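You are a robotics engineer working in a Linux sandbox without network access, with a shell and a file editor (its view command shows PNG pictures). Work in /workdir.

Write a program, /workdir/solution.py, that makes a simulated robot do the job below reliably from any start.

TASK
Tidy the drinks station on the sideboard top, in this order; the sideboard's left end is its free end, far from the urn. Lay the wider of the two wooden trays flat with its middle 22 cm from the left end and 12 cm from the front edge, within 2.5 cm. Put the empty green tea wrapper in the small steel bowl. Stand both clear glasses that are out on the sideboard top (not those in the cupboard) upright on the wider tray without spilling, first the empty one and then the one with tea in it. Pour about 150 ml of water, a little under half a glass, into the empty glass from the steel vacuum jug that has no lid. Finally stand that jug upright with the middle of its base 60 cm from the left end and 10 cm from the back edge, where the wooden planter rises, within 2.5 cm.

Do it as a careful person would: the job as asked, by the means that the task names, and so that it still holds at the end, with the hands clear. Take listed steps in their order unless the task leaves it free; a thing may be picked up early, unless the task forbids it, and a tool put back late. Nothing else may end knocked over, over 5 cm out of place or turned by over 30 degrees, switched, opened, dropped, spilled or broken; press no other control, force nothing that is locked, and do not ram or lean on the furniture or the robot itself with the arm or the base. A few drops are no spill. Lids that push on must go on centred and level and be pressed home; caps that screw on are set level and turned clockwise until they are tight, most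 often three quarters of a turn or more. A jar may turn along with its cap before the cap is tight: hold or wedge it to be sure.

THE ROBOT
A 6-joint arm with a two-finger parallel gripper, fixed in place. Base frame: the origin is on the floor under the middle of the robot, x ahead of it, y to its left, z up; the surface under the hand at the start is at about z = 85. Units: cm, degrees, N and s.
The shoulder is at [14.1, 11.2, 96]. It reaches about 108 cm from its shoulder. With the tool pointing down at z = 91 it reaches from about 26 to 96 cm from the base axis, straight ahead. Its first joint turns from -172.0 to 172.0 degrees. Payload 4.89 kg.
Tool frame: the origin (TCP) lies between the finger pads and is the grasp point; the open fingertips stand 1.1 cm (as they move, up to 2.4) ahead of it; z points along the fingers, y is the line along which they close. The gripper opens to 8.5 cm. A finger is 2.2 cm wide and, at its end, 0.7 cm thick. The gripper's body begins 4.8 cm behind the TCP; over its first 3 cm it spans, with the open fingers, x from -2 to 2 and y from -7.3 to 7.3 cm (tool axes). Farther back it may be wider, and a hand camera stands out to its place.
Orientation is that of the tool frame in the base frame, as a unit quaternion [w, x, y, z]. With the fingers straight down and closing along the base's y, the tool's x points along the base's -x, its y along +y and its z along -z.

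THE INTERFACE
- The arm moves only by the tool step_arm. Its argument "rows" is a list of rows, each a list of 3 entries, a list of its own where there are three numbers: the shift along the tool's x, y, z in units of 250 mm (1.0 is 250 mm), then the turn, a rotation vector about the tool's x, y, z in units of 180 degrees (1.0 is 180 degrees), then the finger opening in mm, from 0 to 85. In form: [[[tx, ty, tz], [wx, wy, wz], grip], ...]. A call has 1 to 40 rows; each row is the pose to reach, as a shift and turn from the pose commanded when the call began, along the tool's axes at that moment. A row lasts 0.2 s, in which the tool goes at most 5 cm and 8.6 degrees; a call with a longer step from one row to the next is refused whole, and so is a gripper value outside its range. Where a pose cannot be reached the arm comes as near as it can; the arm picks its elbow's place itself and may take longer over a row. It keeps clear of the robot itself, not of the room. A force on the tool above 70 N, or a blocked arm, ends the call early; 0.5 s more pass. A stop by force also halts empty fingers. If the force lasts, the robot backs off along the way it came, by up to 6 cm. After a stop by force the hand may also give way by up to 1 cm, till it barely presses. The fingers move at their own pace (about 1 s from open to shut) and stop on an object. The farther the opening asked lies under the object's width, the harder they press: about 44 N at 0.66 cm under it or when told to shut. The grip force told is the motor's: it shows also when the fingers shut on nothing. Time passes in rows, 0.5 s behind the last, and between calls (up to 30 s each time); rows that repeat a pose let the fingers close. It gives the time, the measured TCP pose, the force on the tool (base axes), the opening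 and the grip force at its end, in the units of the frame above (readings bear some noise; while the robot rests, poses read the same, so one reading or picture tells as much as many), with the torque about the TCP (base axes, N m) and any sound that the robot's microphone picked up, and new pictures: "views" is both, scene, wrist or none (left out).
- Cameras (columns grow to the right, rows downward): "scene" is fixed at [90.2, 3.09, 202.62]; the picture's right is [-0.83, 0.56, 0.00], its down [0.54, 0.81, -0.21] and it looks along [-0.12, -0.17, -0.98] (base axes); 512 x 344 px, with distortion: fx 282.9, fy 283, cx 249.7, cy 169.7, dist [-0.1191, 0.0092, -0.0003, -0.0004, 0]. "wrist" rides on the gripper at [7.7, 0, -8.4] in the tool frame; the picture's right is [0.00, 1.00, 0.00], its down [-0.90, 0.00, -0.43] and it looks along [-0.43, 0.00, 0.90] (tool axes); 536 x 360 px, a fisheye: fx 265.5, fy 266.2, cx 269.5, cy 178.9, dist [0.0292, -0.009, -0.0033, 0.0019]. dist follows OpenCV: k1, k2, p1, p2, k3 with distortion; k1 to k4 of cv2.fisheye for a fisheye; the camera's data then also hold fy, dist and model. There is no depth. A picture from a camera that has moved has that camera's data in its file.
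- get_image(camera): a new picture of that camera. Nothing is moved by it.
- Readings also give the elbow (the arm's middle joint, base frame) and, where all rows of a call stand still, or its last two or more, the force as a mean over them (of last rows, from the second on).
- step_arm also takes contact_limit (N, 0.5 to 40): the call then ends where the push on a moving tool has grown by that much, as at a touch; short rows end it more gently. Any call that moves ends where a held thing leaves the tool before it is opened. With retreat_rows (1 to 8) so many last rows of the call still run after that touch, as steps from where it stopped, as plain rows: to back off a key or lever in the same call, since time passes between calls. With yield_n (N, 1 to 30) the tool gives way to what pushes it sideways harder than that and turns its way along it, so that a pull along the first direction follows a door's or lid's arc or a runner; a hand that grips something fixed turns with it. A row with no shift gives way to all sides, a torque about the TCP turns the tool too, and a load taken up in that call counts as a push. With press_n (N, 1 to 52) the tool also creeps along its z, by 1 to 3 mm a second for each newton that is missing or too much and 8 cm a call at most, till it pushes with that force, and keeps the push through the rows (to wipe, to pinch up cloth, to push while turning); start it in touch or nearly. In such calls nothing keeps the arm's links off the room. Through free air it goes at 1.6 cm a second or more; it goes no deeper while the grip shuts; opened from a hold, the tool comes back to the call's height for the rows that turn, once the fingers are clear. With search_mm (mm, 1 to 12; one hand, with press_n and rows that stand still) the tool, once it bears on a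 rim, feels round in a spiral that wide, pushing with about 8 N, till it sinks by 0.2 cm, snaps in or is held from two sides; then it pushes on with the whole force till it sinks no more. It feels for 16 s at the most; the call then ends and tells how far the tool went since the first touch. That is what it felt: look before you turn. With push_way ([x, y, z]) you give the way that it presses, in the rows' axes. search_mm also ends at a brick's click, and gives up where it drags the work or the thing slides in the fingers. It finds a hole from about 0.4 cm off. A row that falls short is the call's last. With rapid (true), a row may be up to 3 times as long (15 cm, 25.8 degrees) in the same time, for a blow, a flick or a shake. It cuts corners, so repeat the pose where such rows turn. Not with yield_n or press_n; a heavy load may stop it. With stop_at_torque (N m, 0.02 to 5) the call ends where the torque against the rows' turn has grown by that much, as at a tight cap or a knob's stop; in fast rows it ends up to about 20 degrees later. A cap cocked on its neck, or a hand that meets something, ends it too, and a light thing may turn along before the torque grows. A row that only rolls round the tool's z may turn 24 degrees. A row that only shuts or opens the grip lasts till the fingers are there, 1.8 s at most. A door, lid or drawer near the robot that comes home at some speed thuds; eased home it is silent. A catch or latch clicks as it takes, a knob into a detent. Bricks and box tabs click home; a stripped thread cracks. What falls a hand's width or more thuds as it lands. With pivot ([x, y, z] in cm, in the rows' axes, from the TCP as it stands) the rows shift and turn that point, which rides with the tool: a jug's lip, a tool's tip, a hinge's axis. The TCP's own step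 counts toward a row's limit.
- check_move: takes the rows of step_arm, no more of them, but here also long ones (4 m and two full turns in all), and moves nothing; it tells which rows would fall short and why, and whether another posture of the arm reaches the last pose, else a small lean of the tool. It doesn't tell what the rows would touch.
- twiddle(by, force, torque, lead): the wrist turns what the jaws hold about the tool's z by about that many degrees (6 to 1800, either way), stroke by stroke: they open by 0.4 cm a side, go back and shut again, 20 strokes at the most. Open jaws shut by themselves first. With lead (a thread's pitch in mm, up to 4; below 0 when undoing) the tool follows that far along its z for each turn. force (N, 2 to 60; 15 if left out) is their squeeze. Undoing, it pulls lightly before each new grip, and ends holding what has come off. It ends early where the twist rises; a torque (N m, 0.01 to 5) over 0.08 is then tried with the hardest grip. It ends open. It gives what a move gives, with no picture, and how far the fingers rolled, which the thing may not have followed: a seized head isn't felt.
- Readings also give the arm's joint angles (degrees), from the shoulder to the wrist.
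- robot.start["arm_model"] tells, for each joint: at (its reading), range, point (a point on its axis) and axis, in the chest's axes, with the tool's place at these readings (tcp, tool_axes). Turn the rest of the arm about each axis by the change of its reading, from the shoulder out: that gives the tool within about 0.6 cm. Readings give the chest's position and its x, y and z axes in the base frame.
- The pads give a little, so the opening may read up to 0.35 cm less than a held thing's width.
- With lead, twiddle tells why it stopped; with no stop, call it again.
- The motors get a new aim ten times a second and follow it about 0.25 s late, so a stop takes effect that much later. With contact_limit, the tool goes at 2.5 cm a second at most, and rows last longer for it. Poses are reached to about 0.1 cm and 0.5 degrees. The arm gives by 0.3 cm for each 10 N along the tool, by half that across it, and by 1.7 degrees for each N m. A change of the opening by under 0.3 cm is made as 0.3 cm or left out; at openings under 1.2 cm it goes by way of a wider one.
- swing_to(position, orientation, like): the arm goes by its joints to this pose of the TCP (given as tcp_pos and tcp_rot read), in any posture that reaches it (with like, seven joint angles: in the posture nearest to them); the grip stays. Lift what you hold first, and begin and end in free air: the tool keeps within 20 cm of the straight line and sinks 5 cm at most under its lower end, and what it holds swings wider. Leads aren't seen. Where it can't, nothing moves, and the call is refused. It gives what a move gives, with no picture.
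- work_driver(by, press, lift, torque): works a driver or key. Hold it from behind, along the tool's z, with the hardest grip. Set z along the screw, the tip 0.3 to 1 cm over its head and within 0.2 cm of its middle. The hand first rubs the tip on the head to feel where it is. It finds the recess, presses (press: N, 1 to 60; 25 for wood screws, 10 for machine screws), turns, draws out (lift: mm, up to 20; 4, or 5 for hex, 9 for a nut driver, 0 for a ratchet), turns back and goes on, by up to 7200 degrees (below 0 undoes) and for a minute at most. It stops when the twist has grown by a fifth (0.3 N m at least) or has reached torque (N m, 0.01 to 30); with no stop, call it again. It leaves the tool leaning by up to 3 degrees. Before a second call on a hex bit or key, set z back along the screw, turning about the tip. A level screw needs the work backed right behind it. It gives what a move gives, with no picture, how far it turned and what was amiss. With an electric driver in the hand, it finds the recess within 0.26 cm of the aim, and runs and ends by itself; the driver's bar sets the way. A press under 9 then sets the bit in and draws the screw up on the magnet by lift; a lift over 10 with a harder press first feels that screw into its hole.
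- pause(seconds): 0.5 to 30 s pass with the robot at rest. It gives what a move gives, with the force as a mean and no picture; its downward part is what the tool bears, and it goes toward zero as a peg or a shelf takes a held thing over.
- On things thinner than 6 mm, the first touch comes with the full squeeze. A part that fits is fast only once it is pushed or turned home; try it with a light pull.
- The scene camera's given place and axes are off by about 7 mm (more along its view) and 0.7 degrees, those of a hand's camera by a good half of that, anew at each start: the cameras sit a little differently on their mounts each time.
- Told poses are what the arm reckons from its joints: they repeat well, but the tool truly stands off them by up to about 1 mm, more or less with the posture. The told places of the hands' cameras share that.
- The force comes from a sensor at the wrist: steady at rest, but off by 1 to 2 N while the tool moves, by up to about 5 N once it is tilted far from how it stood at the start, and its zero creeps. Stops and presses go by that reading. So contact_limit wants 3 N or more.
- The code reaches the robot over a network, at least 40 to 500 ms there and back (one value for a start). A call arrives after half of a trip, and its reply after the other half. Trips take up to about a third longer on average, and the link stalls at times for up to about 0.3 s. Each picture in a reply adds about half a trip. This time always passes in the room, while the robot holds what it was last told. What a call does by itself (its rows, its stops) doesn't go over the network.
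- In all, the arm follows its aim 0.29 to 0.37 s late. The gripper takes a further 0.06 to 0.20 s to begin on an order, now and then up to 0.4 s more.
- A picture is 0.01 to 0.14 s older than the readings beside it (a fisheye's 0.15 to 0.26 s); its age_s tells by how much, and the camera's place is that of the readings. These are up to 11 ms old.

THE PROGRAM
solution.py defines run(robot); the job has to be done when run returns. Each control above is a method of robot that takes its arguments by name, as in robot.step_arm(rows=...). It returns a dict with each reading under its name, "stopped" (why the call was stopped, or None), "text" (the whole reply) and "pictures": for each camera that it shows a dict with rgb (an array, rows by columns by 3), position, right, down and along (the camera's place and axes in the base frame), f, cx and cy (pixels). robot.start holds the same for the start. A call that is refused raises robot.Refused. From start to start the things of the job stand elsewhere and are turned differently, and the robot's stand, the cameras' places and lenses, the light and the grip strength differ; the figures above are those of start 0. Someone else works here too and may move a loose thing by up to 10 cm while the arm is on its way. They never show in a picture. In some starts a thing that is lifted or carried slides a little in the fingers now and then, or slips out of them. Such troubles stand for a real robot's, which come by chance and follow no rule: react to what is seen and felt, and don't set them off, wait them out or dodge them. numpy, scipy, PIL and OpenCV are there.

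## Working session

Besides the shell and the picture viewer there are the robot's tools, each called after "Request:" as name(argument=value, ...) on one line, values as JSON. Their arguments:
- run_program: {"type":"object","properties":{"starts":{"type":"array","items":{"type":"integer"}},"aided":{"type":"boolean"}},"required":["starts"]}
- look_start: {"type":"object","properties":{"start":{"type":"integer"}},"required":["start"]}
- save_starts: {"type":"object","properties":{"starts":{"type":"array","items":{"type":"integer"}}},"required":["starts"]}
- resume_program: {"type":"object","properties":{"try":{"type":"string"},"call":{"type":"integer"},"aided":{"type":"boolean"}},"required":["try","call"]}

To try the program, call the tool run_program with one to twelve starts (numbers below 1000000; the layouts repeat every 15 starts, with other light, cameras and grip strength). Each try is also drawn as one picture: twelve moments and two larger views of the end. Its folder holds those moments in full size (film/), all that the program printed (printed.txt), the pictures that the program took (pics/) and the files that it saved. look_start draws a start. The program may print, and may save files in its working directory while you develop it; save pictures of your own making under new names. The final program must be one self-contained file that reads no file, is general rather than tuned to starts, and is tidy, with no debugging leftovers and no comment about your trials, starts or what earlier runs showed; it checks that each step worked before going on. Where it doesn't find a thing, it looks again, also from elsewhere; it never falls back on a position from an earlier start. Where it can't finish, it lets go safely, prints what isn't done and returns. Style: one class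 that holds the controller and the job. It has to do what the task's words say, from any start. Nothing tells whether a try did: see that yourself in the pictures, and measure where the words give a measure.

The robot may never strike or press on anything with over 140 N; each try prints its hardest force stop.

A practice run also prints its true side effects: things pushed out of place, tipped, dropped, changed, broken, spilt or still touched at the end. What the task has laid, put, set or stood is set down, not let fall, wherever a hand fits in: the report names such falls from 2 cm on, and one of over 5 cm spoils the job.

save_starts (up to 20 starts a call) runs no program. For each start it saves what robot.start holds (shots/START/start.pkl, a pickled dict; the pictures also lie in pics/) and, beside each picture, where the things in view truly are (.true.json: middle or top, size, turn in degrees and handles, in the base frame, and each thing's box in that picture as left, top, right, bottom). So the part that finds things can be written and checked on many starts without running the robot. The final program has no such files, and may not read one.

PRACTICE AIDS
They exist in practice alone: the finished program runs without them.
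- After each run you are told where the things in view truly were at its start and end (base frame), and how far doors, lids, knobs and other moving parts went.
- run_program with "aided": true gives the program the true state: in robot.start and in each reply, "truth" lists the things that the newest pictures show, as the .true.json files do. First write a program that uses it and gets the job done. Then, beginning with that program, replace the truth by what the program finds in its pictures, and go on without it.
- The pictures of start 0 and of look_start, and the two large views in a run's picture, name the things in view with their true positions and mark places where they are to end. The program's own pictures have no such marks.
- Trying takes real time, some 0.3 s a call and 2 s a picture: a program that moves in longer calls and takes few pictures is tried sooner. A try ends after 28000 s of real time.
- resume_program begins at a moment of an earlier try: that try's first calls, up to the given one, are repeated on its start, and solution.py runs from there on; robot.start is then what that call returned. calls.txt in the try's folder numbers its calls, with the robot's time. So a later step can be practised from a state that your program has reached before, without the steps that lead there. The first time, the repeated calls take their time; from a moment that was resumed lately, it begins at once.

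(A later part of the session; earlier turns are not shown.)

Request:
run_program(starts=[14,15,16,17,18,19,21,24,25,26,27,28], aided=true)

```text
start 14: the program ran to its end; ended at 122 s after 80 calls; force stops 0; side effects: none; picture: runs/020_start14/film.png
truly, at the start (base frame, cm): wide wooden tray middle [77.0, 1.0, 85.9], turned -163.0 degrees; sideboard top top [68.9, -62.5, 85.0], turned -90.0 degrees; empty tea wrapper middle [43.7, -50.3, 86.1], its own corners [[40.6, -49.0, 86.1], [41.4, -54.1, 86.0], [48.3, -52.4, 86.0], [46.6, -45.9, 86.2]], 100% lying open; steel bowl middle [49.4, -12.8, 87.6], turned -84.0 degrees; glass middle [76.5, -41.2, 89.3], turned 162.0 degrees; glass middle [75.0, -24.0, 89.3], turned -90.0 degrees; open vacuum jug middle [97.0, 27.7, 99.9], turned 167.0 degrees; jug row's left end top [98.0, -24.5, 85.0], turned -90.0 degrees; torn wrapper scrap middle [49.4, -12.8, 85.5], its own corners [[48.1, -12.8, 85.6], [49.5, -14.5, 85.4], [49.8, -13.1, 85.5], [50.2, -11.1, 85.5]], 100% lying open
truly, at the end (base frame, cm): wide wooden tray middle [43.7, 14.0, 85.9], turned -95.0 degrees; sideboard top top [68.9, -62.5, 85.0], turned -90.0 degrees; empty tea wrapper middle [43.7, -50.3, 86.1], its own corners [[40.6, -49.0, 86.1], [41.4, -54.1, 86.0], [48.3, -52.4, 86.0], [46.6, -45.9, 86.2]], 100% lying open; steel bowl middle [49.4, -12.8, 87.6], turned -84.0 degrees; glass middle [76.5, -41.2, 89.3], turned 162.0 degrees; glass middle [75.0, -24.0, 89.3], turned -90.0 degrees; open vacuum jug middle [97.0, 27.7, 99.9], turned 167.0 degrees; jug row's left end top [98.0, -24.5, 85.0], turned -90.0 degrees; torn wrapper scrap middle [49.4, -12.8, 85.5], its own corners [[48.1, -12.8, 85.6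], [49.5, -14.5, 85.4], [49.8, -13.1, 85.5], [50.2, -11.1, 85.5]], 100% lying open
truly, parts that move: far left sideboard drawer slides from 0 (shut) to 320 (open) mm: 0 at the start, 0 to 0 on the way, 0 at the end; middle left sideboard drawer slides from 0 (shut) to 320 (open) mm: 0 at the start, 0 to 0 on the way, 0 at the end; tea jug lid turns from 0 (shut) to 78 (open) degrees: -0 at the start, -0 to -0 on the way, -0 at the end; water jug lid turns from 0 (shut) to 78 (open) degrees: -0 at the start, -0 to -0 on the way, -0 at the end
Stopped: the tray does not come to its place. Not done: laying the wide tray; putting the wrapper in the bowl; standing the empty glass on the tray; standing the tea glass on the tray; pouring the water; standing the jug in its place; the last check

start 15: the program ran to its end; ended at 548 s after 285 calls; force stops 0; side effects: none; picture: runs/020_start15/film.png
truly, at the start (base frame, cm): wide wooden tray middle [90.0, -1.3, 85.9], turned -163.0 degrees; sideboard top top [73.9, -67.5, 85.0], turned -90.0 degrees; empty tea wrapper middle [48.7, -55.3, 86.1], its own corners [[45.6, -54.0, 86.1], [46.4, -59.1, 86.0], [53.3, -57.4, 86.0], [51.6, -50.9, 86.2]], 100% lying open; steel bowl middle [51.5, -22.2, 87.6], turned -49.0 degrees; glass middle [82.0, -49.1, 89.3], turned 9.0 degrees; glass middle [76.0, -26.2, 89.3], turned -41.0 degrees; open vacuum jug middle [102.0, 22.7, 99.9], turned 167.0 degrees; jug row's left end top [103.0, -29.5, 85.0], turned -90.0 degrees
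truly, at the end (base frame, cm): wide wooden tray middle [49.0, 8.8, 85.9], turned -95.0 degrees; sideboard top top [73.9, -67.5, 85.0], turned -90.0 degrees; empty tea wrapper middle [51.0, -21.2, 86.8], its own corners [[48.9, -21.9, 85.5], [47.8, -22.6, 86.1], [54.8, -22.7, 87.1], [54.0, -20.2, 85.4]], 51% lying open; steel bowl middle [51.5, -22.2, 87.6], turned -49.0 degrees; glass middle [49.7, 15.6, 90.1], turned 50.0 degrees; glass middle [49.3, 1.7, 90.1], turned -33.0 degrees; open vacuum jug middle [102.0, -27.3, 99.9], turned 70.0 degrees
truly, parts that move: far left sideboard drawer slides from 0 (shut) to 320 (open) mm: 0 at the start, 0 to 0 on the way, 0 at the end; tea jug lid turns from 0 (shut) to 78 (open) degrees: -0 at the start, -0 to -0 on the way, -0 at the end; water jug lid turns from 0 (shut) to 78 (open) degrees: -0 at the start, -0 to -0 on the way, -0 at the end
The glass holds about 170 ml of water.
The drinks station is tidy.

start 16: the program ran to its end; ended at 584 s after 325 calls; force stops 0; side effects: none; picture: runs/020_start16/film.png
truly, at the start (base frame, cm): wide wooden tray middle [89.7, 4.6, 85.9], turned -163.0 degrees; sideboard top top [68.9, -62.5, 85.0], turned -90.0 degrees; empty tea wrapper middle [43.7, -50.3, 86.1], its own corners [[40.7, -49.0, 86.1], [41.4, -54.1, 86.0], [48.3, -52.4, 86.0], [46.6, -45.9, 86.2]], 100% lying open; steel bowl middle [57.9, -16.9, 87.6], turned -12.0 degrees; glass middle [77.6, -42.3, 89.3], turned -82.0 degrees; glass middle [75.0, -24.0, 89.3], turned -90.0 degrees; open vacuum jug middle [97.0, 27.7, 99.9], turned 167.0 degrees; jug row's left end top [98.0, -24.5, 85.0], turned -90.0 degrees
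truly, at the end (base frame, cm): wide wooden tray middle [44.4, 13.7, 85.9], turned -91.0 degrees; sideboard top top [68.9, -62.5, 85.0], turned -90.0 degrees; empty tea wrapper middle [57.6, -16.1, 86.4], its own corners [[55.9, -15.9, 85.5], [55.2, -17.8, 86.1], [58.9, -18.4, 87.5], [59.2, -14.9, 85.9]], 50% lying open; steel bowl middle [57.9, -16.9, 87.6], turned -12.0 degrees; glass middle [45.5, 20.4, 90.1], turned -56.0 degrees; glass middle [44.6, 7.1, 90.1], turned -72.0 degrees; open vacuum jug middle [96.4, -21.9, 99.9], turned 84.0 degrees
truly, parts that move: far left sideboard drawer slides from 0 (shut) to 320 (open) mm: 0 at the start, 0 to 0 on the way, 0 at the end; middle left sideboard drawer slides from 0 (shut) to 320 (open) mm: 0 at the start, 0 to 0 on the way, 0 at the end; tea jug lid turns from 0 (shut) to 78 (open) degrees: -0 at the start, -0 to -0 on the way, -0 at the end; water jug lid turns from 0 (shut) to 78 (open) degrees: -0 at the start, -0 to -0 on the way, -0 at the end
The glass holds about 170 ml of water.
The drinks station is tidy.

start 17: the program ran to its end; ended at 536 s after 265 calls; force stops 0; side effects: none; picture: runs/020_start17/film.png
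truly, at the start (base frame, cm): wide wooden tray middle [83.6, 3.3, 85.9], turned -163.0 degrees; sideboard top top [68.9, -62.5, 85.0], turned -90.0 degrees; empty tea wrapper middle [43.7, -50.3, 86.1], its own corners [[40.6, -49.0, 86.1], [41.4, -54.1, 86.0], [48.3, -52.4, 86.0], [46.6, -45.9, 86.2]], 100% lying open; steel bowl middle [61.8, -26.9, 87.6], turned -31.0 degrees; glass middle [84.8, -42.4, 89.3], turned -90.0 degrees; glass middle [79.0, -23.9, 89.3], turned 165.0 degrees; open vacuum jug middle [97.0, 27.7, 99.9], turned 167.0 degrees; jug row's left end top [98.0, -24.5, 85.0], turned -90.0 degrees
truly, at the end (base frame, cm): wide wooden tray middle [44.4, 13.8, 85.9], turned -94.0 degrees; sideboard top top [68.9, -62.5, 85.0], turned -90.0 degrees; empty tea wrapper middle [62.2, -27.2, 86.6], its own corners [[61.2, -26.8, 87.5], [59.2, -27.9, 86.1], [62.7, -29.7, 86.0], [64.7, -25.1, 86.3]], 39% lying open; steel bowl middle [61.8, -26.9, 87.6], turned -31.0 degrees; glass middle [45.0, 20.6, 90.1], turned -53.0 degrees; glass middle [44.1, 7.2, 90.1], turned -170.0 degrees; open vacuum jug middle [96.2, -21.9, 99.9], turned 77.0 degrees
truly, parts that move: far left sideboard drawer slides from 0 (shut) to 320 (open) mm: 0 at the start, 0 to 0 on the way, 0 at the end; tea jug lid turns from 0 (shut) to 78 (open) degrees: -0 at the start, -0 to -0 on the way, -0 at the end; water jug lid turns from 0 (shut) to 78 (open) degrees: -0 at the start, -0 to -0 on the way, -0 at the end; middle left sideboard drawer slides from 0 (shut) to 320 (open) mm: 0 at the start, 0 to 0 on the way, 0 at the end
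The glass holds about 146 ml of water.
The drinks station is tidy.

start 18: the program ran to its end; ended at 507 s after 301 calls; force stops 0; side effects: none; picture: runs/020_start18/film.png
truly, at the start (base frame, cm): wide wooden tray middle [85.8, 4.1, 85.9], turned -163.0 degrees; sideboard top top [68.9, -62.5, 85.0], turned -90.0 degrees; empty tea wrapper middle [43.7, -50.3, 86.1], its own corners [[40.7, -49.0, 86.1], [41.4, -54.1, 86.0], [48.3, -52.4, 86.0], [46.6, -45.9, 86.2]], 100% lying open; steel bowl middle [46.4, -21.9, 87.6], turned 177.0 degrees; glass middle [77.9, -52.8, 89.3], turned -101.0 degrees; glass middle [71.8, -22.0, 89.3], turned 7.0 degrees; open vacuum jug middle [97.0, 27.7, 99.9], turned 167.0 degrees; jug row's left end top [98.0, -24.5, 85.0], turned -90.0 degrees; torn wrapper scrap middle [46.5, -21.9, 85.5], its own corners [[46.6, -20.7, 85.6], [44.8, -21.7, 85.4], [46.0, -22.3, 85.5], [47.9, -23.0, 85.5]], 100% lying open
truly, at the end (base frame, cm): wide wooden tray middle [44.2, 13.8, 85.9], turned -93.0 degrees; sideboard top top [68.9, -62.5, 85.0], turned -90.0 degrees; empty tea wrapper middle [46.2, -21.2, 86.4], its own corners [[44.6, -21.0, 85.6], [43.7, -23.0, 86.2], [47.3, -23.6, 87.5], [48.2, -19.8, 85.4]], 48% lying open; steel bowl middle [46.4, -21.9, 87.6], turned 177.0 degrees; glass middle [44.4, 20.6, 90.1], turned -61.0 degrees; glass middle [44.1, 7.2, 90.1], turned 29.0 degrees; open vacuum jug middle [96.2, -22.0, 99.9], turned 85.0 degrees
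truly, parts that move: far left sideboard drawer slides from 0 (shut) to 320 (open) mm: 0 at the start, 0 to 0 on the way, 0 at the end; middle left sideboard drawer slides from 0 (shut) to 320 (open) mm: 0 at the start, 0 to 0 on the way, 0 at the end; tea jug lid turns from 0 (shut) to 78 (open) degrees: -0 at the start, -0 to -0 on the way, -0 at the end; water jug lid turns from 0 (shut) to 78 (open) degrees: -0 at the start, -0 to -0 on the way, -0 at the end
The glass holds about 161 ml of water.
The drinks station is tidy.

start 19: the program ran to its end; ended at 450 s after 293 calls; force stops 0; side effects: none; picture: runs/020_start19/film.png
truly, at the start (base frame, cm): wide wooden tray middle [85.0, 8.5, 85.9], turned -163.0 degrees; sideboard top top [68.9, -57.5, 85.0], turned -90.0 degrees; empty tea wrapper middle [43.7, -45.3, 86.1], its own corners [[40.6, -44.0, 86.1], [41.4, -49.1, 86.0], [48.3, -47.4, 86.0], [46.6, -40.9, 86.2]], 100% lying open; steel bowl middle [51.0, -18.5, 87.6], turned 13.0 degrees; glass middle [77.9, -41.2, 89.3], turned 173.0 degrees; glass middle [68.9, -16.7, 89.3], turned -61.0 degrees; open vacuum jug middle [97.0, 32.7, 99.9], turned 167.0 degrees; jug row's left end top [98.0, -19.5, 85.0], turned -90.0 degrees; torn wrapper scrap middle [50.9, -18.5, 85.5], its own corners [[51.2, -19.7, 85.6], [52.6, -18.2, 85.4], [51.2, -18.0, 85.5], [49.2, -17.9, 85.5]], 100% lying open
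truly, at the end (base frame, cm): wide wooden tray middle [44.1, 19.0, 85.9], turned -93.0 degrees; sideboard top top [68.9, -57.5, 85.0], turned -90.0 degrees; empty tea wrapper middle [50.7, -18.9, 86.4], its own corners [[48.2, -17.9, 86.7], [47.4, -17.7, 85.8], [54.6, -17.8, 85.8], [54.5, -17.1, 86.9]], 63% lying open; steel bowl middle [51.0, -18.5, 87.6], turned 13.0 degrees; glass middle [44.6, 25.8, 90.1], turned -154.0 degrees; glass middle [43.8, 12.2, 90.1], turned -38.0 degrees; open vacuum jug middle [96.5, -16.8, 99.9], turned 72.0 degrees
truly, parts that move: far left sideboard drawer slides from 0 (shut) to 320 (open) mm: 0 at the start, 0 to 0 on the way, 0 at the end; middle left sideboard drawer slides from 0 (shut) to 320 (open) mm: 0 at the start, 0 to 0 on the way, 0 at the end; tea jug lid turns from 0 (shut) to 78 (open) degrees: -0 at the start, -0 to -0 on the way, -0 at the end; water jug lid turns from 0 (shut) to 78 (open) degrees: -0 at the start, -0 to -0 on the way, -0 at the end
The glass holds about 196 ml of water.
Stopped: that is not the amount asked for. Not done: the last check

start 21: the program ran to its end; ended at 541 s after 317 calls; force stops 0; side effects: none; picture: runs/020_start21/film.png
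truly, at the start (base frame, cm): wide wooden tray middle [83.6, 8.2, 85.9], turned -163.0 degrees; sideboard top top [68.9, -57.5, 85.0], turned -90.0 degrees; empty tea wrapper middle [43.7, -45.3, 86.1], its own corners [[40.6, -44.0, 86.1], [41.4, -49.1, 86.0], [48.3, -47.4, 86.0], [46.6, -40.9, 86.2]], 100% lying open; steel bowl middle [54.3, -18.8, 87.6], turned -79.0 degrees; glass middle [78.6, -35.9, 89.3], turned 169.0 degrees; glass middle [69.9, -17.7, 89.3], turned 0.0 degrees; open vacuum jug middle [97.0, 32.7, 99.9], turned 167.0 degrees; jug row's left end top [98.0, -19.5, 85.0], turned -90.0 degrees; narrow wooden tray middle [44.0, -45.0, 85.9], turned -90.0 degrees; torn wrapper scrap middle [54.3, -18.7, 85.5], its own corners [[53.1, -18.9, 85.6], [54.5, -20.4, 85.4], [54.7, -19.1, 85.5], [55.0, -17.1, 85.5]], 100% lying open
truly, at the end (base frame, cm): wide wooden tray middle [44.2, 18.6, 85.9], turned -93.0 degrees; sideboard top top [68.9, -57.5, 85.0], turned -90.0 degrees; empty tea wrapper middle [53.8, -18.7, 86.0], its own corners [[51.3, -18.5, 86.4], [50.9, -16.5, 86.8], [57.9, -17.3, 86.2], [55.7, -18.9, 87.3]], 64% lying open; steel bowl middle [54.3, -18.8, 87.6], turned -79.0 degrees; glass middle [44.4, 25.8, 90.1], turned -158.0 degrees; glass middle [44.1, 12.1, 90.1], turned 25.0 degrees; open vacuum jug middle [96.7, -16.4, 99.9], turned 68.0 degrees
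truly, parts that move: far left sideboard drawer slides from 0 (shut) to 320 (open) mm: 0 at the start, 0 to 0 on the way, 0 at the end; tea jug lid turns from 0 (shut) to 78 (open) degrees: -0 at the start, -0 to -0 on the way, -0 at the end; water jug lid turns from 0 (shut) to 78 (open) degrees: -0 at the start, -0 to -0 on the way, -0 at the end
The glass holds about 135 ml of water.
The drinks station is tidy.

start 24: the program ran to its end; ended at 440 s after 281 calls; force stops 0; side effects: none; picture: runs/020_start24/film.png
truly, at the start (base frame, cm): wide wooden tray middle [89.7, 4.6, 85.9], turned -163.0 degrees; sideboard top top [68.9, -62.5, 85.0], turned -90.0 degrees; empty tea wrapper middle [43.7, -50.3, 86.1], its own corners [[40.7, -49.0, 86.1], [41.4, -54.1, 86.0], [48.3, -52.4, 86.0], [46.6, -45.9, 86.2]], 100% lying open; steel bowl middle [44.2, -11.8, 87.6], turned -21.0 degrees; glass middle [79.4, -40.8, 89.3], turned 9.0 degrees; glass middle [75.0, -24.0, 89.3], turned -90.0 degrees; open vacuum jug middle [97.0, 27.7, 99.9], turned 167.0 degrees; jug row's left end top [98.0, -24.5, 85.0], turned -90.0 degrees; torn wrapper scrap middle [44.2, -11.8, 85.5], its own corners [[43.7, -12.9, 85.6], [45.7, -12.5, 85.4], [44.7, -11.6, 85.5], [43.1, -10.3, 85.5]], 100% lying open
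truly, at the end (base frame, cm): wide wooden tray middle [44.1, 14.2, 85.9], turned -95.0 degrees; sideboard top top [68.9, -62.5, 85.0], turned -90.0 degrees; empty tea wrapper middle [43.6, -10.8, 86.8], its own corners [[41.5, -11.7, 85.6], [40.8, -13.0, 86.2], [47.7, -11.7, 87.2], [46.1, -9.3, 85.4]], 52% lying open; steel bowl middle [44.2, -11.8, 87.6], turned -21.0 degrees; glass middle [44.7, 21.3, 90.1], turned 46.0 degrees; glass middle [43.6, 7.8, 90.1], turned -63.0 degrees; open vacuum jug middle [96.4, -21.8, 99.9], turned 79.0 degrees
truly, parts that move: far left sideboard drawer slides from 0 (shut) to 320 (open) mm: 0 at the start, 0 to 0 on the way, 0 at the end; tea jug lid turns from 0 (shut) to 78 (open) degrees: -0 at the start, -0 to -0 on the way, -0 at the end; water jug lid turns from 0 (shut) to 78 (open) degrees: -0 at the start, -0 to -0 on the way, -0 at the end; middle left sideboard drawer slides from 0 (shut) to 320 (open) mm: 0 at the start, 0 to 0 on the way, 0 at the end
The glass holds about 147 ml of water.
The drinks station is tidy.

start 25: the program ran to its end; ended at 507 s after 291 calls; force stops 0; side effects: none; picture: runs/020_start25/film.png
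truly, at the start (base frame, cm): wide wooden tray middle [94.7, -0.4, 85.9], turned -163.0 degrees; sideboard top top [73.9, -67.5, 85.0], turned -90.0 degrees; empty tea wrapper middle [48.7, -55.3, 86.1], its own corners [[45.6, -54.0, 86.1], [46.4, -59.1, 86.0], [53.3, -57.4, 86.0], [51.6, -50.9, 86.2]], 100% lying open; steel bowl middle [57.2, -27.5, 87.6], turned -116.0 degrees; glass middle [81.9, -47.4, 89.3], turned 36.0 degrees; glass middle [80.0, -29.0, 89.3], turned -90.0 degrees; open vacuum jug middle [102.0, 22.7, 99.9], turned 167.0 degrees; jug row's left end top [103.0, -29.5, 85.0], turned -90.0 degrees; torn wrapper scrap middle [57.2, -27.5, 85.5], its own corners [[56.1, -26.9, 85.6], [56.4, -29.0, 85.4], [57.4, -28.0, 85.5], [58.8, -26.5, 85.5]], 100% lying open
truly, at the end (base frame, cm): wide wooden tray middle [49.2, 8.8, 85.9], turned -91.0 degrees; sideboard top top [73.9, -67.5, 85.0], turned -90.0 degrees; empty tea wrapper middle [56.8, -27.9, 86.3], its own corners [[54.5, -26.8, 86.6], [53.6, -26.6, 85.8], [60.7, -27.0, 85.7], [60.5, -26.3, 86.8]], 59% lying open; steel bowl middle [57.2, -27.5, 87.6], turned -116.0 degrees; glass middle [49.1, 15.7, 90.1], turned 76.0 degrees; glass middle [49.2, 2.2, 90.1], turned -65.0 degrees; open vacuum jug middle [101.5, -26.9, 99.9], turned 86.0 degrees; jug row's left end top [103.0, -29.5, 85.0], turned -90.0 degrees
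truly, parts that move: far left sideboard drawer slides from 0 (shut) to 320 (open) mm: 0 at the start, 0 to 0 on the way, 0 at the end; middle left sideboard drawer slides from 0 (shut) to 320 (open) mm: 0 at the start, 0 to 0 on the way, 0 at the end; tea jug lid turns from 0 (shut) to 78 (open) degrees: -0 at the start, -0 to -0 on the way, -0 at the end; water jug lid turns from 0 (shut) to 78 (open) degrees: -0 at the start, -0 to -0 on the way, -0 at the end
The glass holds about 160 ml of water.
The drinks station is tidy.

start 26: the program ran to its end; ended at 446 s after 281 calls; force stops 0; side effects: none; picture: runs/020_start26/film.png
truly, at the start (base frame, cm): wide wooden tray middle [89.7, -0.4, 85.9], turned -163.0 degrees; sideboard top top [68.9, -67.5, 85.0], turned -90.0 degrees; empty tea wrapper middle [43.7, -55.3, 86.1], its own corners [[40.6, -54.0, 86.1], [41.4, -59.1, 86.0], [48.3, -57.4, 86.0], [46.6, -50.9, 86.2]], 100% lying open; steel bowl middle [62.3, -44.4, 87.6], turned 123.0 degrees; glass middle [84.8, -47.4, 89.3], turned -90.0 degrees; glass middle [72.8, -28.1, 89.3], turned -123.0 degrees; open vacuum jug middle [97.0, 22.7, 99.9], turned 167.0 degrees; jug row's left end top [98.0, -29.5, 85.0], turned -90.0 degrees
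truly, at the end (base frame, cm): wide wooden tray middle [44.4, 8.6, 85.9], turned -89.0 degrees; sideboard top top [68.9, -67.5, 85.0], turned -90.0 degrees; empty tea wrapper middle [62.4, -42.9, 86.7], its own corners [[61.8, -41.5, 87.1], [59.6, -44.4, 85.9], [63.0, -45.6, 88.4], [64.0, -42.1, 85.6]], 59% lying open; steel bowl middle [62.3, -44.4, 87.6], turned 123.0 degrees; glass middle [44.1, 15.5, 90.1], turned -51.0 degrees; glass middle [44.5, 2.0, 90.1], turned -101.0 degrees; open vacuum jug middle [97.2, -27.6, 99.9], turned 75.0 degrees
truly, parts that move: far left sideboard drawer slides from 0 (shut) to 320 (open) mm: 0 at the start, 0 to 0 on the way, 0 at the end; middle left sideboard drawer slides from 0 (shut) to 320 (open) mm: 0 at the start, 0 to 0 on the way, 0 at the end; tea jug lid turns from 0 (shut) to 78 (open) degrees: -0 at the start, -0 to -0 on the way, -0 at the end; water jug lid turns from 0 (shut) to 78 (open) degrees: -0 at the start, -0 to -0 on the way, -0 at the end
The glass holds about 145 ml of water.
The drinks station is tidy.

start 27: the program ran to its end; ended at 439 s after 281 calls; force stops 0; side effects: none; picture: runs/020_start27/film.png
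truly, at the start (base frame, cm): wide wooden tray middle [78.8, 1.4, 85.9], turned -163.0 degrees; sideboard top top [68.9, -62.5, 85.0], turned -90.0 degrees; empty tea wrapper middle [43.7, -50.3, 86.1], its own corners [[40.6, -49.0, 86.1], [41.4, -54.1, 86.0], [48.3, -52.4, 86.0], [46.6, -45.9, 86.2]], 100% lying open; steel bowl middle [47.0, -18.5, 87.6], turned -53.0 degrees; glass middle [79.1, -45.1, 89.3], turned -177.0 degrees; glass middle [77.5, -20.8, 89.3], turned 174.0 degrees; open vacuum jug middle [97.0, 27.7, 99.9], turned 167.0 degrees; jug row's left end top [98.0, -24.5, 85.0], turned -90.0 degrees; torn wrapper scrap middle [47.0, -18.4, 85.5], its own corners [[45.9, -19.2, 85.6], [47.9, -19.9, 85.4], [47.5, -18.5, 85.5], [46.8, -16.6, 85.5]], 100% lying open; narrow wooden tray middle [44.0, -50.0, 85.9], turned -90.0 degrees
truly, at the end (base frame, cm): wide wooden tray middle [44.1, 13.7, 85.9], turned -92.0 degrees; sideboard top top [68.9, -62.5, 85.0], turned -90.0 degrees; empty tea wrapper middle [46.4, -17.6, 86.8], its own corners [[44.3, -18.1, 85.6], [43.4, -19.3, 85.9], [50.4, -18.9, 86.8], [49.1, -16.0, 85.4]], 51% lying open; steel bowl middle [47.0, -18.5, 87.6], turned -53.0 degrees; glass middle [44.4, 20.6, 90.1], turned -136.0 degrees; glass middle [43.9, 7.2, 90.1], turned -164.0 degrees; open vacuum jug middle [95.8, -21.9, 99.9], turned 76.0 degrees
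truly, parts that move: far left sideboard drawer slides from 0 (shut) to 320 (open) mm: 0 at the start, 0 to 0 on the way, 0 at the end; tea jug lid turns from 0 (shut) to 78 (open) degrees: -0 at the start, -0 to -0 on the way, -0 at the end; water jug lid turns from 0 (shut) to 78 (open) degrees: -0 at the start, -0 to -0 on the way, -0 at the end
The glass holds about 164 ml of water.
The drinks station is tidy.

start 28: the program ran to its end; ended at 294 s after 175 calls; force stops 0; side effects: none; picture: runs/020_start28/film.png
truly, at the start (base frame, cm): wide wooden tray middle [90.4, 4.2, 85.9], turned -163.0 degrees; sideboard top top [68.9, -62.5, 85.0], turned -90.0 degrees; empty tea wrapper middle [43.7, -50.3, 86.1], its own corners [[40.7, -49.0, 86.1], [41.4, -54.1, 86.0], [48.3, -52.4, 86.0], [46.6, -45.9, 86.2]], 100% lying open; steel bowl middle [53.7, -25.6, 87.6], turned 57.0 degrees; glass middle [84.8, -42.4, 89.3], turned -90.0 degrees; glass middle [79.5, -27.6, 89.3], turned -99.0 degrees; open vacuum jug middle [97.0, 27.7, 99.9], turned 167.0 degrees; jug row's left end top [98.0, -24.5, 85.0], turned -90.0 degrees
truly, at the end (base frame, cm): wide wooden tray middle [44.1, 13.7, 85.9], turned -91.0 degrees; sideboard top top [68.9, -62.5, 85.0], turned -90.0 degrees; empty tea wrapper middle [53.6, -24.7, 86.7], its own corners [[51.4, -24.1, 86.2], [50.9, -26.3, 85.7], [55.8, -27.4, 88.0], [55.4, -23.4, 85.4]], 49% lying open; steel bowl middle [53.7, -25.6, 87.6], turned 57.0 degrees; glass middle [44.1, 20.6, 90.1], turned -53.0 degrees; glass middle [44.4, 7.2, 90.1], turned -72.0 degrees; open vacuum jug middle [55.8, 34.1, 99.9], turned 122.0 degrees; jug row's left end top [98.0, -24.5, 85.0], turned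 -90.0 degrees
truly, parts that move: far left sideboard drawer slides from 0 (shut) to 320 (open) mm: 0 at the start, 0 to 0 on the way, 0 at the end; middle left sideboard drawer slides from 0 (shut) to 320 (open) mm: 0 at the start, 0 to 0 on the way, 0 at the end; tea jug lid turns from 0 (shut) to 78 (open) degrees: -0 at the start, -0 to -0 on the way, -0 at the end; water jug lid turns from 0 (shut) to 78 (open) degrees: -0 at the start, -0 to -0 on the way, -0 at the end
Stopped: the jug did not get through (stopped in row 6: the held thing left the tool; the commanded pose is now the measured one). Not done: pouring the water; standing the jug in its place; the last check
```

```bash
cd /workdir; python dev/sum.py 020 | grep -v "held thing left.*com$" | grep -v "EDGE\|glass holds" | cut -c1-135; echo; sed -n '/see wrapper/,$p' runs/020_start14/log.txt | cut -c1-130 | head -30; tail -8 runs/020_start28/log.txt | cut -c1-170
```

```text
== 020_start14 end  121.7
Stopped: the tray does not come to its place. Not done: laying the wide tray; putting the wrapper in the bowl; standing the empty glass
  pour  rate 
== 020_start15 end  547.9
 284.1 jug [45, 46, 47] [67.46 -8.45  0.  ] hd -153 tilt 0.0 m 1.00 errC [4.14 0.41 0.  ]  true tilt 0
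 284.1 jug [45, 46, 47] [67.48 -8.44 -0.  ] hd 161 tilt 0.0 m 1.00 errC [ 4.28 -1.33 -0.  ]  true tilt 0
 284.1 jug [45, 46, 47] [67.53 -8.46 -0.  ] hd 162 tilt 0.0 m 1.00 errC [ 4.34 -1.33 -0.  ]  true tilt 0
 284.1 jug [45, 46, 47] [67.47 -8.45  0.  ] hd -152 tilt 0.0 m 1.01 errC [4.14 0.42 0.  ]  true tilt 0
 313.8 WEIGHT 10.14 1.76
 507.4 jug [91, 92, 93] [ 64.61 -59.82   0.  ] hd 80 tilt 0.0 m 0.90 errC [-1.1  -4.17  0.  ]  true tilt 0
 507.4 jug [91, 92, 93] [ 64.48 -59.94  -0.01] hd 147 tilt 0.0 m 0.83 errC [ 1.04 -3.31 -0.01]  true tilt 0
 507.4 jug [91, 92, 93] [ 64.57 -59.9    0.  ] hd 60 tilt 0.0 m 0.97 errC [-1.86 -4.    0.  ]  true tilt 0
 507.4 jug [91, 92, 93] [ 64.57 -59.94  -0.  ] hd 101 tilt 0.0 m 0.96 errC [-0.32 -4.29 -0.  ]  true tilt 0
  pour 78.0/80:-12 92.2/90:46 93.4/91:113 93.9/92:141 rate 4.8
== 020_start16 end  584.3
 107.4    stop [ 12.41 -85.81   3.19] w 0.56 F [0.3, 0.1, -0.5] stopped in row 12: the held thing left the tool; the co
 147.0 see wrapper 23 5 MISSED 13 
 173.8 see wrapper 28 6 [ 12.44 -84.88] 9 err 0.61
 183.0 see wrapper 35 1 [ 12.54 -84.57] 3 err 0.61
 350.4 jug [61, 62, 63] [67.56 -8.57  0.  ] hd -149 tilt 0.0 m 1.03 errC [4.19 0.48 0.  ]  true tilt 0
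 350.4 jug [61, 62, 63] [67.54 -8.58  0.  ] hd 160 tilt 0.0 m 1.02 errC [ 4.36 -1.43  0.  ]  true tilt 0
 350.4 jug [61, 62, 63] [67.52 -8.6  -0.  ] hd -149 tilt 0.0 m 1.03 errC [ 4.16  0.46 -0.  ]  true tilt 0
 350.4 jug [61, 62, 63] [67.55 -8.57  0.  ] hd 160 tilt 0.0 m 1.02 errC [ 4.37 -1.41  0.  ]  true tilt 0
 378.5 WEIGHT 10.75 1.6
 548.6 jug [105, 106, 107] [ 64.55 -59.77  -0.  ] hd 62 tilt 0.0 m 1.10 errC [-1.2  -4.24 -0.  ]  true tilt 0
 548.6 jug [105, 106, 107] [ 64.56 -59.84  -0.01] hd 98 tilt 0.0 m 1.09 errC [ 0.15 -4.55 -0.01]  true tilt 0
 548.6 jug [105, 106, 107] [ 64.56 -59.77  -0.  ] hd 61 tilt 0.0 m 1.11 errC [-1.21 -4.22 -0.  ]  true tilt 0
 548.6 jug [105, 106, 107] [ 64.51 -59.83  -0.01] hd 98 tilt 0.0 m 1.10 errC [ 0.12 -4.53 -0.01]  true tilt 0
  pour 90.0/93:79 90.9/94:131 91.4/95:151 rate 1.8
== 020_start17 end  536.2
  59.8 see wide tray 12 2 [ 51.22 -32.46] 17 err 0.69
 280.9 jug [42, 43, 44] [67.61 -8.38  0.  ] hd 71 tilt 0.0 m 1.03 errC [ 1.6  -2.59  0.  ]  true tilt 0
 280.9 jug [42, 43, 44] [67.55 -8.4   0.  ] hd 160 tilt 0.0 m 1.03 errC [ 4.35 -1.26  0.  ]  true tilt 0
 280.9 jug [42, 43, 44] [67.53 -8.4  -0.  ] hd 160 tilt 0.0 m 1.05 errC [ 4.32 -1.27 -0.  ]  true tilt 0
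 280.9 jug [42, 43, 44] [67.57 -8.4   0.  ] hd 73 tilt 0.0 m 1.04 errC [ 1.63 -2.63  0.  ]  true tilt 0
 311.7 WEIGHT 10.99 1.72
 494.7 jug [84, 85, 86] [ 63.9  -59.58  -0.  ] hd 64 tilt 0.0 m 1.06 errC [-1.56 -4.08 -0.  ]  true tilt 0
 494.7 jug [84, 85, 86] [ 63.88 -59.56  -0.  ] hd 142 tilt 0.0 m 0.98 errC [ 1.16 -3.44 -0.  ]  true tilt 0
 494.7 jug [84, 85, 86] [ 63.9  -59.64   0.  ] hd 64 tilt 0.0 m 1.06 errC [-1.56 -4.13  0.  ]  true tilt 0
 494.7 jug [84, 85, 86] [ 63.92 -59.57  -0.  ] hd 142 tilt 0.0 m 0.96 errC [ 1.2  -3.44 -0.  ]  true tilt 0
  pour 78.0/78:-14 82.0/82:-15 90.5/90:59 91.6/91:137 rate 9.2
== 020_start18 end  506.6
 256.2 jug [45, 46, 47] [67.66 -8.46 -0.  ] hd 169 tilt 0.0 m 1.04 errC [ 4.48 -0.95 -0.  ]  true tilt 0
 256.2 jug [45, 46, 47] [67.69 -8.43  0.  ] hd 74 tilt 0.0 m 1.02 errC [ 1.72 -2.65  0.  ]  true tilt 0
 256.2 jug [45, 46, 47] [67.7  -8.42 -0.  ] hd 169 tilt 0.0 m 1.04 errC [ 4.52 -0.93 -0.  ]  true tilt 0
 256.2 jug [45, 46, 47] [67.7  -8.43 -0.  ] hd -146 tilt 0.0 m 1.05 errC [ 4.19  0.72 -0.  ]  true tilt 0
 282.3 WEIGHT 11.54 1.51
 442.9 jug [89, 90, 91] [ 64.47 -59.81   0.  ] hd 154 tilt 0.0 m 1.15 errC [ 1.89 -3.15  0.  ]  true tilt 0
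 442.9 jug [89, 90, 91] [ 64.46 -59.81  -0.  ] hd 61 tilt 0.0 m 1.17 errC [-1.2  -4.13 -0.  ]  true tilt 0
 442.9 jug [89, 90, 91] [ 64.45 -59.87  -0.  ] hd 154 tilt 0.0 m 1.16 errC [ 1.87 -3.21 -0.  ]  true tilt 0
 442.9 jug [89, 90, 91] [ 64.49 -59.83   0.  ] hd 61 tilt 0.0 m 1.17 errC [-1.18 -4.15  0.  ]  true tilt 0
 454.4 see empty glass 92 3 MISSED 0 
  pour 66.0/66:-11 90.5/90:74 91.4/91:129 91.9/91:156 rate 4.8
== 020_start19 end  449.7
  37.4 see wrapper 6 5 [ 12.62 -86.02] 15 err 0.60
 235.3 jug [45, 46, 47] [67.79 -8.49 -0.  ] hd 160 tilt 0.0 m 1.02 errC [ 4.53 -1.26 -0.  ]  true tilt 0
 235.3 jug [45, 46, 47] [67.73 -8.53 -0.  ] hd -147 tilt 0.0 m 1.01 errC [ 4.24  0.65 -0.  ]  true tilt 0
 235.3 jug [45, 46, 47] [67.82 -8.51 -0.  ] hd 161 tilt 0.0 m 1.03 errC [ 4.56 -1.26 -0.  ]  true tilt 0
 235.3 jug [45, 46, 47] [67.78 -8.52 -0.  ] hd -147 tilt 0.0 m 1.02 errC [ 4.29  0.66 -0.  ]  true tilt 0
 259.5 WEIGHT 10.10 1.75
 372.5 jug [87, 88] [ 33.42 -10.18   0.41] hd -94 tilt 5.2 m 1.37 errC [ 0.95 -0.35 -0.01]  true tilt 4
 417.3 jug [93, 94, 95] [ 64.4  -59.57  -0.  ] hd 142 tilt 0.0 m 0.99 errC [ 1.31 -3.48 -0.  ]  true tilt 0
 417.3 jug [93, 94, 95] [ 64.44 -59.52  -0.  ] hd 62 tilt 0.0 m 1.07 errC [-1.45 -4.02 -0.  ]  true tilt 0
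 417.3 jug [93, 94, 95] [ 64.43 -59.56   0.  ] hd 62 tilt 0.0 m 1.07 errC [-1.46 -4.06  0.  ]  true tilt 0
 417.3 jug [93, 94, 95] [ 64.45 -59.59  -0.  ] hd 142 tilt 0.0 m 0.99 errC [ 1.36 -3.5  -0.  ]  true tilt 0
Stopped: that is not the amount asked for. Not done: the last check
  pour 90.5/89:18 91.7/91:98 92.3/91:115 92.8/91:144 93.3/92:175 rate 8.2
== 020_start21 end  540.7
  42.4 see wrapper 6 5 [ 12.33 -85.99] 14 err 0.65
 101.8    stop [ 12.05 -85.93   3.26] w 0.48 F [0.0, 0.2, 0.1] stopped in row 12: the held thing left the tool; the co
 140.5 see wrapper 23 5 [ 11.43 -83.6 ] 27 err 0.85
 148.2 see wrapper 29 1 [ 11.53 -83.  ] 27 err 0.80
 311.7 jug [55, 56, 57] [67.7  -8.69  0.  ] hd -151 tilt 0.0 m 1.04 errC [4.29 0.84 0.  ]  true tilt 0
 311.7 jug [55, 56, 57] [67.73 -8.7   0.  ] hd 68 tilt 0.0 m 1.05 errC [ 1.56 -2.33  0.  ]  true tilt 0
 311.7 jug [55, 56, 57] [67.72 -8.7   0.  ] hd -151 tilt 0.0 m 1.04 errC [4.31 0.83 0.  ]  true tilt 0
 311.7 jug [55, 56, 57] [67.71 -8.67  0.  ] hd 159 tilt 0.0 m 1.04 errC [ 4.44 -1.02  0.  ]  true tilt 0
 339.3 WEIGHT 10.81 1.8
 352.4 jug [67, 68] [19.91 19.72 -1.04] hd -100 tilt 57.5 m 1.04 errC [0.3  1.75 0.03]  true tilt 44
 355.5 jug [69, 70] [18.6  16.25  6.69] hd -101 tilt 71.5 m 0.96 errC [0.35 1.45 0.74]  true tilt 55
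 505.4 jug [101, 102, 103] [ 64.22 -59.57  -0.  ] hd 63 tilt 0.0 m 1.11 errC [-1.63 -4.01 -0.  ]  true tilt 0
 505.4 jug [101, 102, 103] [ 64.3  -59.51   0.  ] hd 88 tilt 0.0 m 1.10 errC [-0.63 -4.19  0.  ]  true tilt 0
 505.4 jug [101, 102, 103] [ 64.26 -59.52   0.  ] hd 172 tilt 0.0 m 1.12 errC [ 1.62 -2.3   0.  ]  true tilt 0
 505.4 jug [101, 102, 103] [ 64.31 -59.54  -0.  ] hd 87 tilt 0.0 m 1.10 errC [-0.65 -4.23 -0.  ]  true tilt 0
 505.4 jug [101, 102, 103] [ 64.23 -59.5   -0.  ] hd 171 tilt 0.0 m 1.12 errC [ 1.6  -2.29 -0.  ]  true tilt 0
  pour 70.0/76:18 71.2/76:20 86.6/84:10 87.8/85:13 91.2/89:25 92.4/90:95 93.1/90:143 rate 6.8
== 020_start24 end  440.4
 234.8 jug [45, 46, 47] [67.63 -8.6  -0.  ] hd -152 tilt 0.0 m 1.04 errC [ 4.24  0.57 -0.  ]  true tilt 0
 234.8 jug [45, 46, 47] [67.61 -8.6   0.  ] hd 160 tilt 0.0 m 1.06 errC [ 4.35 -1.26  0.  ]  true tilt 0
 234.8 jug [45, 46, 47] [67.62 -8.57  0.  ] hd 160 tilt 0.0 m 1.04 errC [ 4.37 -1.24  0.  ]  true tilt 0
 234.8 jug [45, 46, 47] [67.64 -8.58 -0.  ] hd -152 tilt 0.0 m 1.05 errC [ 4.26  0.58 -0.  ]  true tilt 0
 259.2 WEIGHT 11.30 1.7
 408.1 jug [89, 90, 91] [ 64.42 -59.87  -0.  ] hd 84 tilt 0.0 m 1.07 errC [-0.58 -4.48 -0.  ]  true tilt 0
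 408.1 jug [89, 90, 91] [ 64.41 -59.92  -0.  ] hd 146 tilt 0.0 m 1.03 errC [ 1.5  -3.55 -0.  ]  true tilt 0
 408.1 jug [89, 90, 91] [ 64.37 -59.92   0.  ] hd 62 tilt 0.0 m 1.10 errC [-1.46 -4.28  0.  ]  true tilt 0
 408.1 jug [89, 90, 91] [ 64.4  -59.96  -0.  ] hd 101 tilt 0.0 m 1.08 errC [ 0.05 -4.55 -0.  ]  true tilt 0
  pour 74.0/79:19 75.2/79:17 90.0/90:48 91.2/90:134 91.7/90:152 rate 1.3
== 020_start25 end  507.3
 277.2 jug [48, 49, 50] [67.5  -8.53  0.  ] hd -146 tilt 0.0 m 0.97 errC [3.95 0.69 0.  ]  true tilt 0
 277.2 jug [48, 49, 50] [67.52 -8.51  0.  ] hd 161 tilt 0.0 m 0.94 errC [ 4.22 -1.25  0.  ]  true tilt 0
 277.2 jug [48, 49, 50] [67.51 -8.52  0.  ] hd -147 tilt 0.0 m 0.97 errC [3.97 0.7  0.  ]  true tilt 0
 277.2 jug [48, 49, 50] [67.52 -8.51  0.  ] hd 161 tilt 0.0 m 0.94 errC [ 4.23 -1.24  0.  ]  true tilt 0
 304.9 WEIGHT 11.28 1.6
 425.0 jug [86, 87] [ 34.1  -11.92   1.97] hd -96 tilt 1.9 m 1.22 errC [ 0.27 -0.15  0.91]  true tilt 1
 471.2 jug [92, 93, 94] [ 64.52 -59.65  -0.  ] hd 64 tilt 0.0 m 1.00 errC [-1.4  -4.05 -0.  ]  true tilt 0
 471.2 jug [92, 93, 94] [ 64.33 -59.72  -0.  ] hd 130 tilt 0.0 m 0.93 errC [ 0.83 -3.84 -0.  ]  true tilt 0
 471.2 jug [92, 93, 94] [ 64.5  -59.65   0.  ] hd 64 tilt 0.0 m 1.00 errC [-1.41 -4.06  0.  ]  true tilt 0
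 471.2 jug [92, 93, 94] [ 64.29 -59.7   -0.  ] hd 157 tilt 0.0 m 0.87 errC [ 1.41 -2.99 -0.  ]  true tilt 0
  pour 90.5/89:53 91.7/90:123 92.2/91:151 rate 7.8
== 020_start26 end  446.0
 242.8 jug [45, 46, 47] [67.58 -8.18  0.  ] hd 67 tilt 0.0 m 0.95 errC [ 1.45 -2.82  0.  ]  true tilt 0
 242.8 jug [45, 46, 47] [67.46 -8.27  0.  ] hd 162 tilt 0.0 m 0.93 errC [ 4.31 -1.55  0.  ]  true tilt 0
 242.8 jug [45, 46, 47] [67.36 -8.34 -0.  ] hd 162 tilt 0.0 m 0.93 errC [ 4.21 -1.61 -0.  ]  true tilt 0
 242.8 jug [45, 46, 47] [67.49 -8.26  0.  ] hd -149 tilt 0.0 m 0.93 errC [4.14 0.3  0.  ]  true tilt 0
 267.6 WEIGHT 11.37 1.68
 413.2 jug [89, 90, 91] [ 64.84 -59.98  -0.  ] hd 57 tilt 0.0 m 1.02 errC [-2.21 -4.13 -0.  ]  true tilt 0
 413.2 jug [89, 90, 91] [ 64.76 -60.03  -0.01] hd 158 tilt 0.0 m 0.94 errC [ 0.99 -3.16 -0.01]  true tilt 0
 413.2 jug [89, 90, 91] [ 64.82 -60.02  -0.  ] hd 57 tilt 0.0 m 1.04 errC [-2.23 -4.17 -0.  ]  true tilt 0
 413.2 jug [89, 90, 91] [ 64.9 -60.    0. ] hd 100 tilt 0.0 m 0.99 errC [-0.54 -4.48  0.  ]  true tilt 0
  pour 66.0/69:12 67.2/70:11 79.2/81:10 88.3/90:25 89.5/91:85 90.3/92:107 90.8/93:140 rate 7.6
== 020_start27 end  439.1
 235.5 jug [45, 46, 47] [67.51 -8.51  0.  ] hd -147 tilt 0.0 m 1.04 errC [4.12 0.62 0.  ]  true tilt 0
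 235.5 jug [45, 46, 47] [67.41 -8.54 -0.01] hd 170 tilt 0.0 m 1.01 errC [ 4.35 -1.04 -0.01]  true tilt 0
 235.5 jug [45, 46, 47] [67.53 -8.5  -0.  ] hd -147 tilt 0.0 m 1.05 errC [ 4.15  0.62 -0.  ]  true tilt 0
 235.5 jug [45, 46, 47] [67.51 -8.48  0.  ] hd 169 tilt 0.0 m 1.00 errC [ 4.45 -0.99  0.  ]  true tilt 0
 259.9 WEIGHT 10.51 1.76
 407.2 jug [89, 90, 91] [ 63.48 -59.75  -0.01] hd 66 tilt 0.0 m 1.02 errC [-1.47 -4.28 -0.01]  true tilt 0
 407.2 jug [89, 90, 91] [ 63.53 -59.71  -0.  ] hd 139 tilt 0.0 m 0.92 errC [ 1.19 -3.66 -0.  ]  true tilt 0
 407.2 jug [89, 90, 91] [ 63.52 -59.71  -0.  ] hd 64 tilt 0.0 m 1.02 errC [-1.48 -4.22 -0.  ]  true tilt 0
 407.2 jug [89, 90, 91] [ 63.53 -59.72  -0.  ] hd 155 tilt 0.0 m 0.91 errC [ 1.53 -3.15 -0.  ]  true tilt 0
  pour 90.5/89:49 91.7/90:140 92.2/91:159 rate 5.7
== 020_start28 end  294.0
 245.6 jug [48, 49, 50] [67.74 -8.58  0.  ] hd 163 tilt 0.0 m 1.04 errC [ 4.43 -1.06  0.  ]  true tilt 0
 245.6 jug [48, 49, 50] [67.7  -8.57  0.  ] hd -152 tilt 0.0 m 1.03 errC [4.23 0.66 0.  ]  true tilt 0
 245.6 jug [48, 49, 50] [67.7  -8.58  0.  ] hd -152 tilt 0.0 m 1.02 errC [4.23 0.65 0.  ]  true tilt 0
 245.6 jug [48, 49, 50] [67.74 -8.58  0.  ] hd 164 tilt 0.0 m 1.05 errC [ 4.46 -1.    0.  ]  true tilt 0
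 269.7 WEIGHT 10.88 1.76
 281.6 jug [60, 61] [15.98 20.35  0.82] hd -98 tilt 56.9 m 0.48 errC [-5.89  4.67 -4.11]  true tilt 0
Stopped: the jug did not get through (stopped in row 6: the held thing left the tool; the commanded pose is now the measured one). Not 
  pour  rate 

  36.0 see wrapper 6 5 [ 12.41 -85.89] 15 err 0.36
  43.6 see wide tray 11 1 [ 45.36 -34.62] 18 err 0.04
  48.7    stop [ 45.44 -34.63   1.86] w 8.52 F [0.2, -0.6, 1.0] stopped in row 11: the force on the tool changed by as 
  48.7 see wide tray 12 2 [ 45.34 -34.7 ] 15 err 0.07
  57.7    stop [ 19.61 -24.95   1.9 ] w 8.56 F [-0.7, -1.2, 3.5] stopped in row 7: the held thing left the tool; the com
  60.8 see wide tray 14 1 [ 19.72 -25.11] 44 err 0.12
  65.9    stop [ 19.62 -25.07   1.85] w 8.52 F [0.0, -0.2, 0.3] stopped in row 11: the force on the tool changed by as 
  65.9 see wide tray 15 2 [ 27.85 -23.93] 44 err 0.14
  69.4 see wide tray 17 1 [ 27.78 -24.02] 44 err 0.10
  74.4    stop [ 27.75 -24.04   1.87] w 8.52 F [0.3, -0.2, 0.5] stopped in row 10: the force on the tool changed by as 
  74.4 see wide tray 18 2 [ 27.59 -24.05] 43 err 0.17
  82.1    stop [ 12.09 -21.91   7.06] w 8.52 F [0.0, 0.0, -0.1] stopped in row 3: the held thing left the tool; the com
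  84.8 see wide tray 20 1 [ 12.77 -21.53] 84 err 0.09
  89.9    stop [ 12.84 -21.55   1.87] w 8.52 F [0.9, 0.1, 1.2] stopped in row 10: the force on the tool changed by as 
  89.9 see wide tray 21 2 [ 12.95 -21.39] 83 err 0.25
  94.1    stop [ 12.05 -22.04   8.01] w 8.52 F [0.1, -0.2, 0.1] stopped in row 3: the held thing left the tool; the com
  96.8 see wide tray 23 1 [ 12.43 -21.54] 84 err 0.12
 101.8    stop [ 12.47 -21.53   1.86] w 8.52 F [-0.7, -0.5, 0.4] stopped in row 11: the force on the tool changed by as 
 101.8 see wide tray 24 2 [ 12.63 -21.48] 83 err 0.08
 108.1 see wide tray 26 1 [ 12.08 -21.75] 84 err 0.11
 113.1    stop [ 12.07 -21.68   1.85] w 8.52 F [1.1, -0.6, 1.8] stopped in row 11: the force on the tool changed by as 
 113.1 see wide tray 27 2 [ 12.13 -21.68] 86 err 0.12
 117.3    stop [ 11.95 -21.98   8.18] w 8.52 F [0.0, 0.1, -1.1] stopped in row 3: the held thing left the tool; the com
Stopped: the tray does not come to its place. Not done: laying the wide tray; putting the wrapper in the bowl; standing the empty 
end  121.7
 266.8 shut 1.48 30.8
 269.7 jug [55, 56] [65.26 -8.28  1.37] hd -13 tilt 6.7 m 1.52 errC [0.19 0.07 0.53] errH [ 0.13 -0.01  0.44] true tilt 7
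 269.7 WEIGHT 10.88 1.76
 276.0 jug [57, 58] [ 33.17 -10.51   1.05] hd -101 tilt 1.7 m 1.40 errC [-0.04 -0.    0.61] errH [ 0.28 -0.11  0.64] true tilt 2
 281.6 jug [60, 61] [15.98 20.35  0.82] hd -98 tilt 56.9 m 0.48 errC [-5.89  4.67 -4.11] errH [ 0.33 -2.47 -0.05] true tilt 0
 283.9    stop [14.81  4.07 19.5 ] w 0.0 F [-0.8, 0.6, -1.4] stopped in row 6: the held thing left the tool; the com
Stopped: the jug did not get through (stopped in row 6: the held thing left the tool; the commanded pose is now the measured one). Not done: pouring the water; standing t
end  294.0
```

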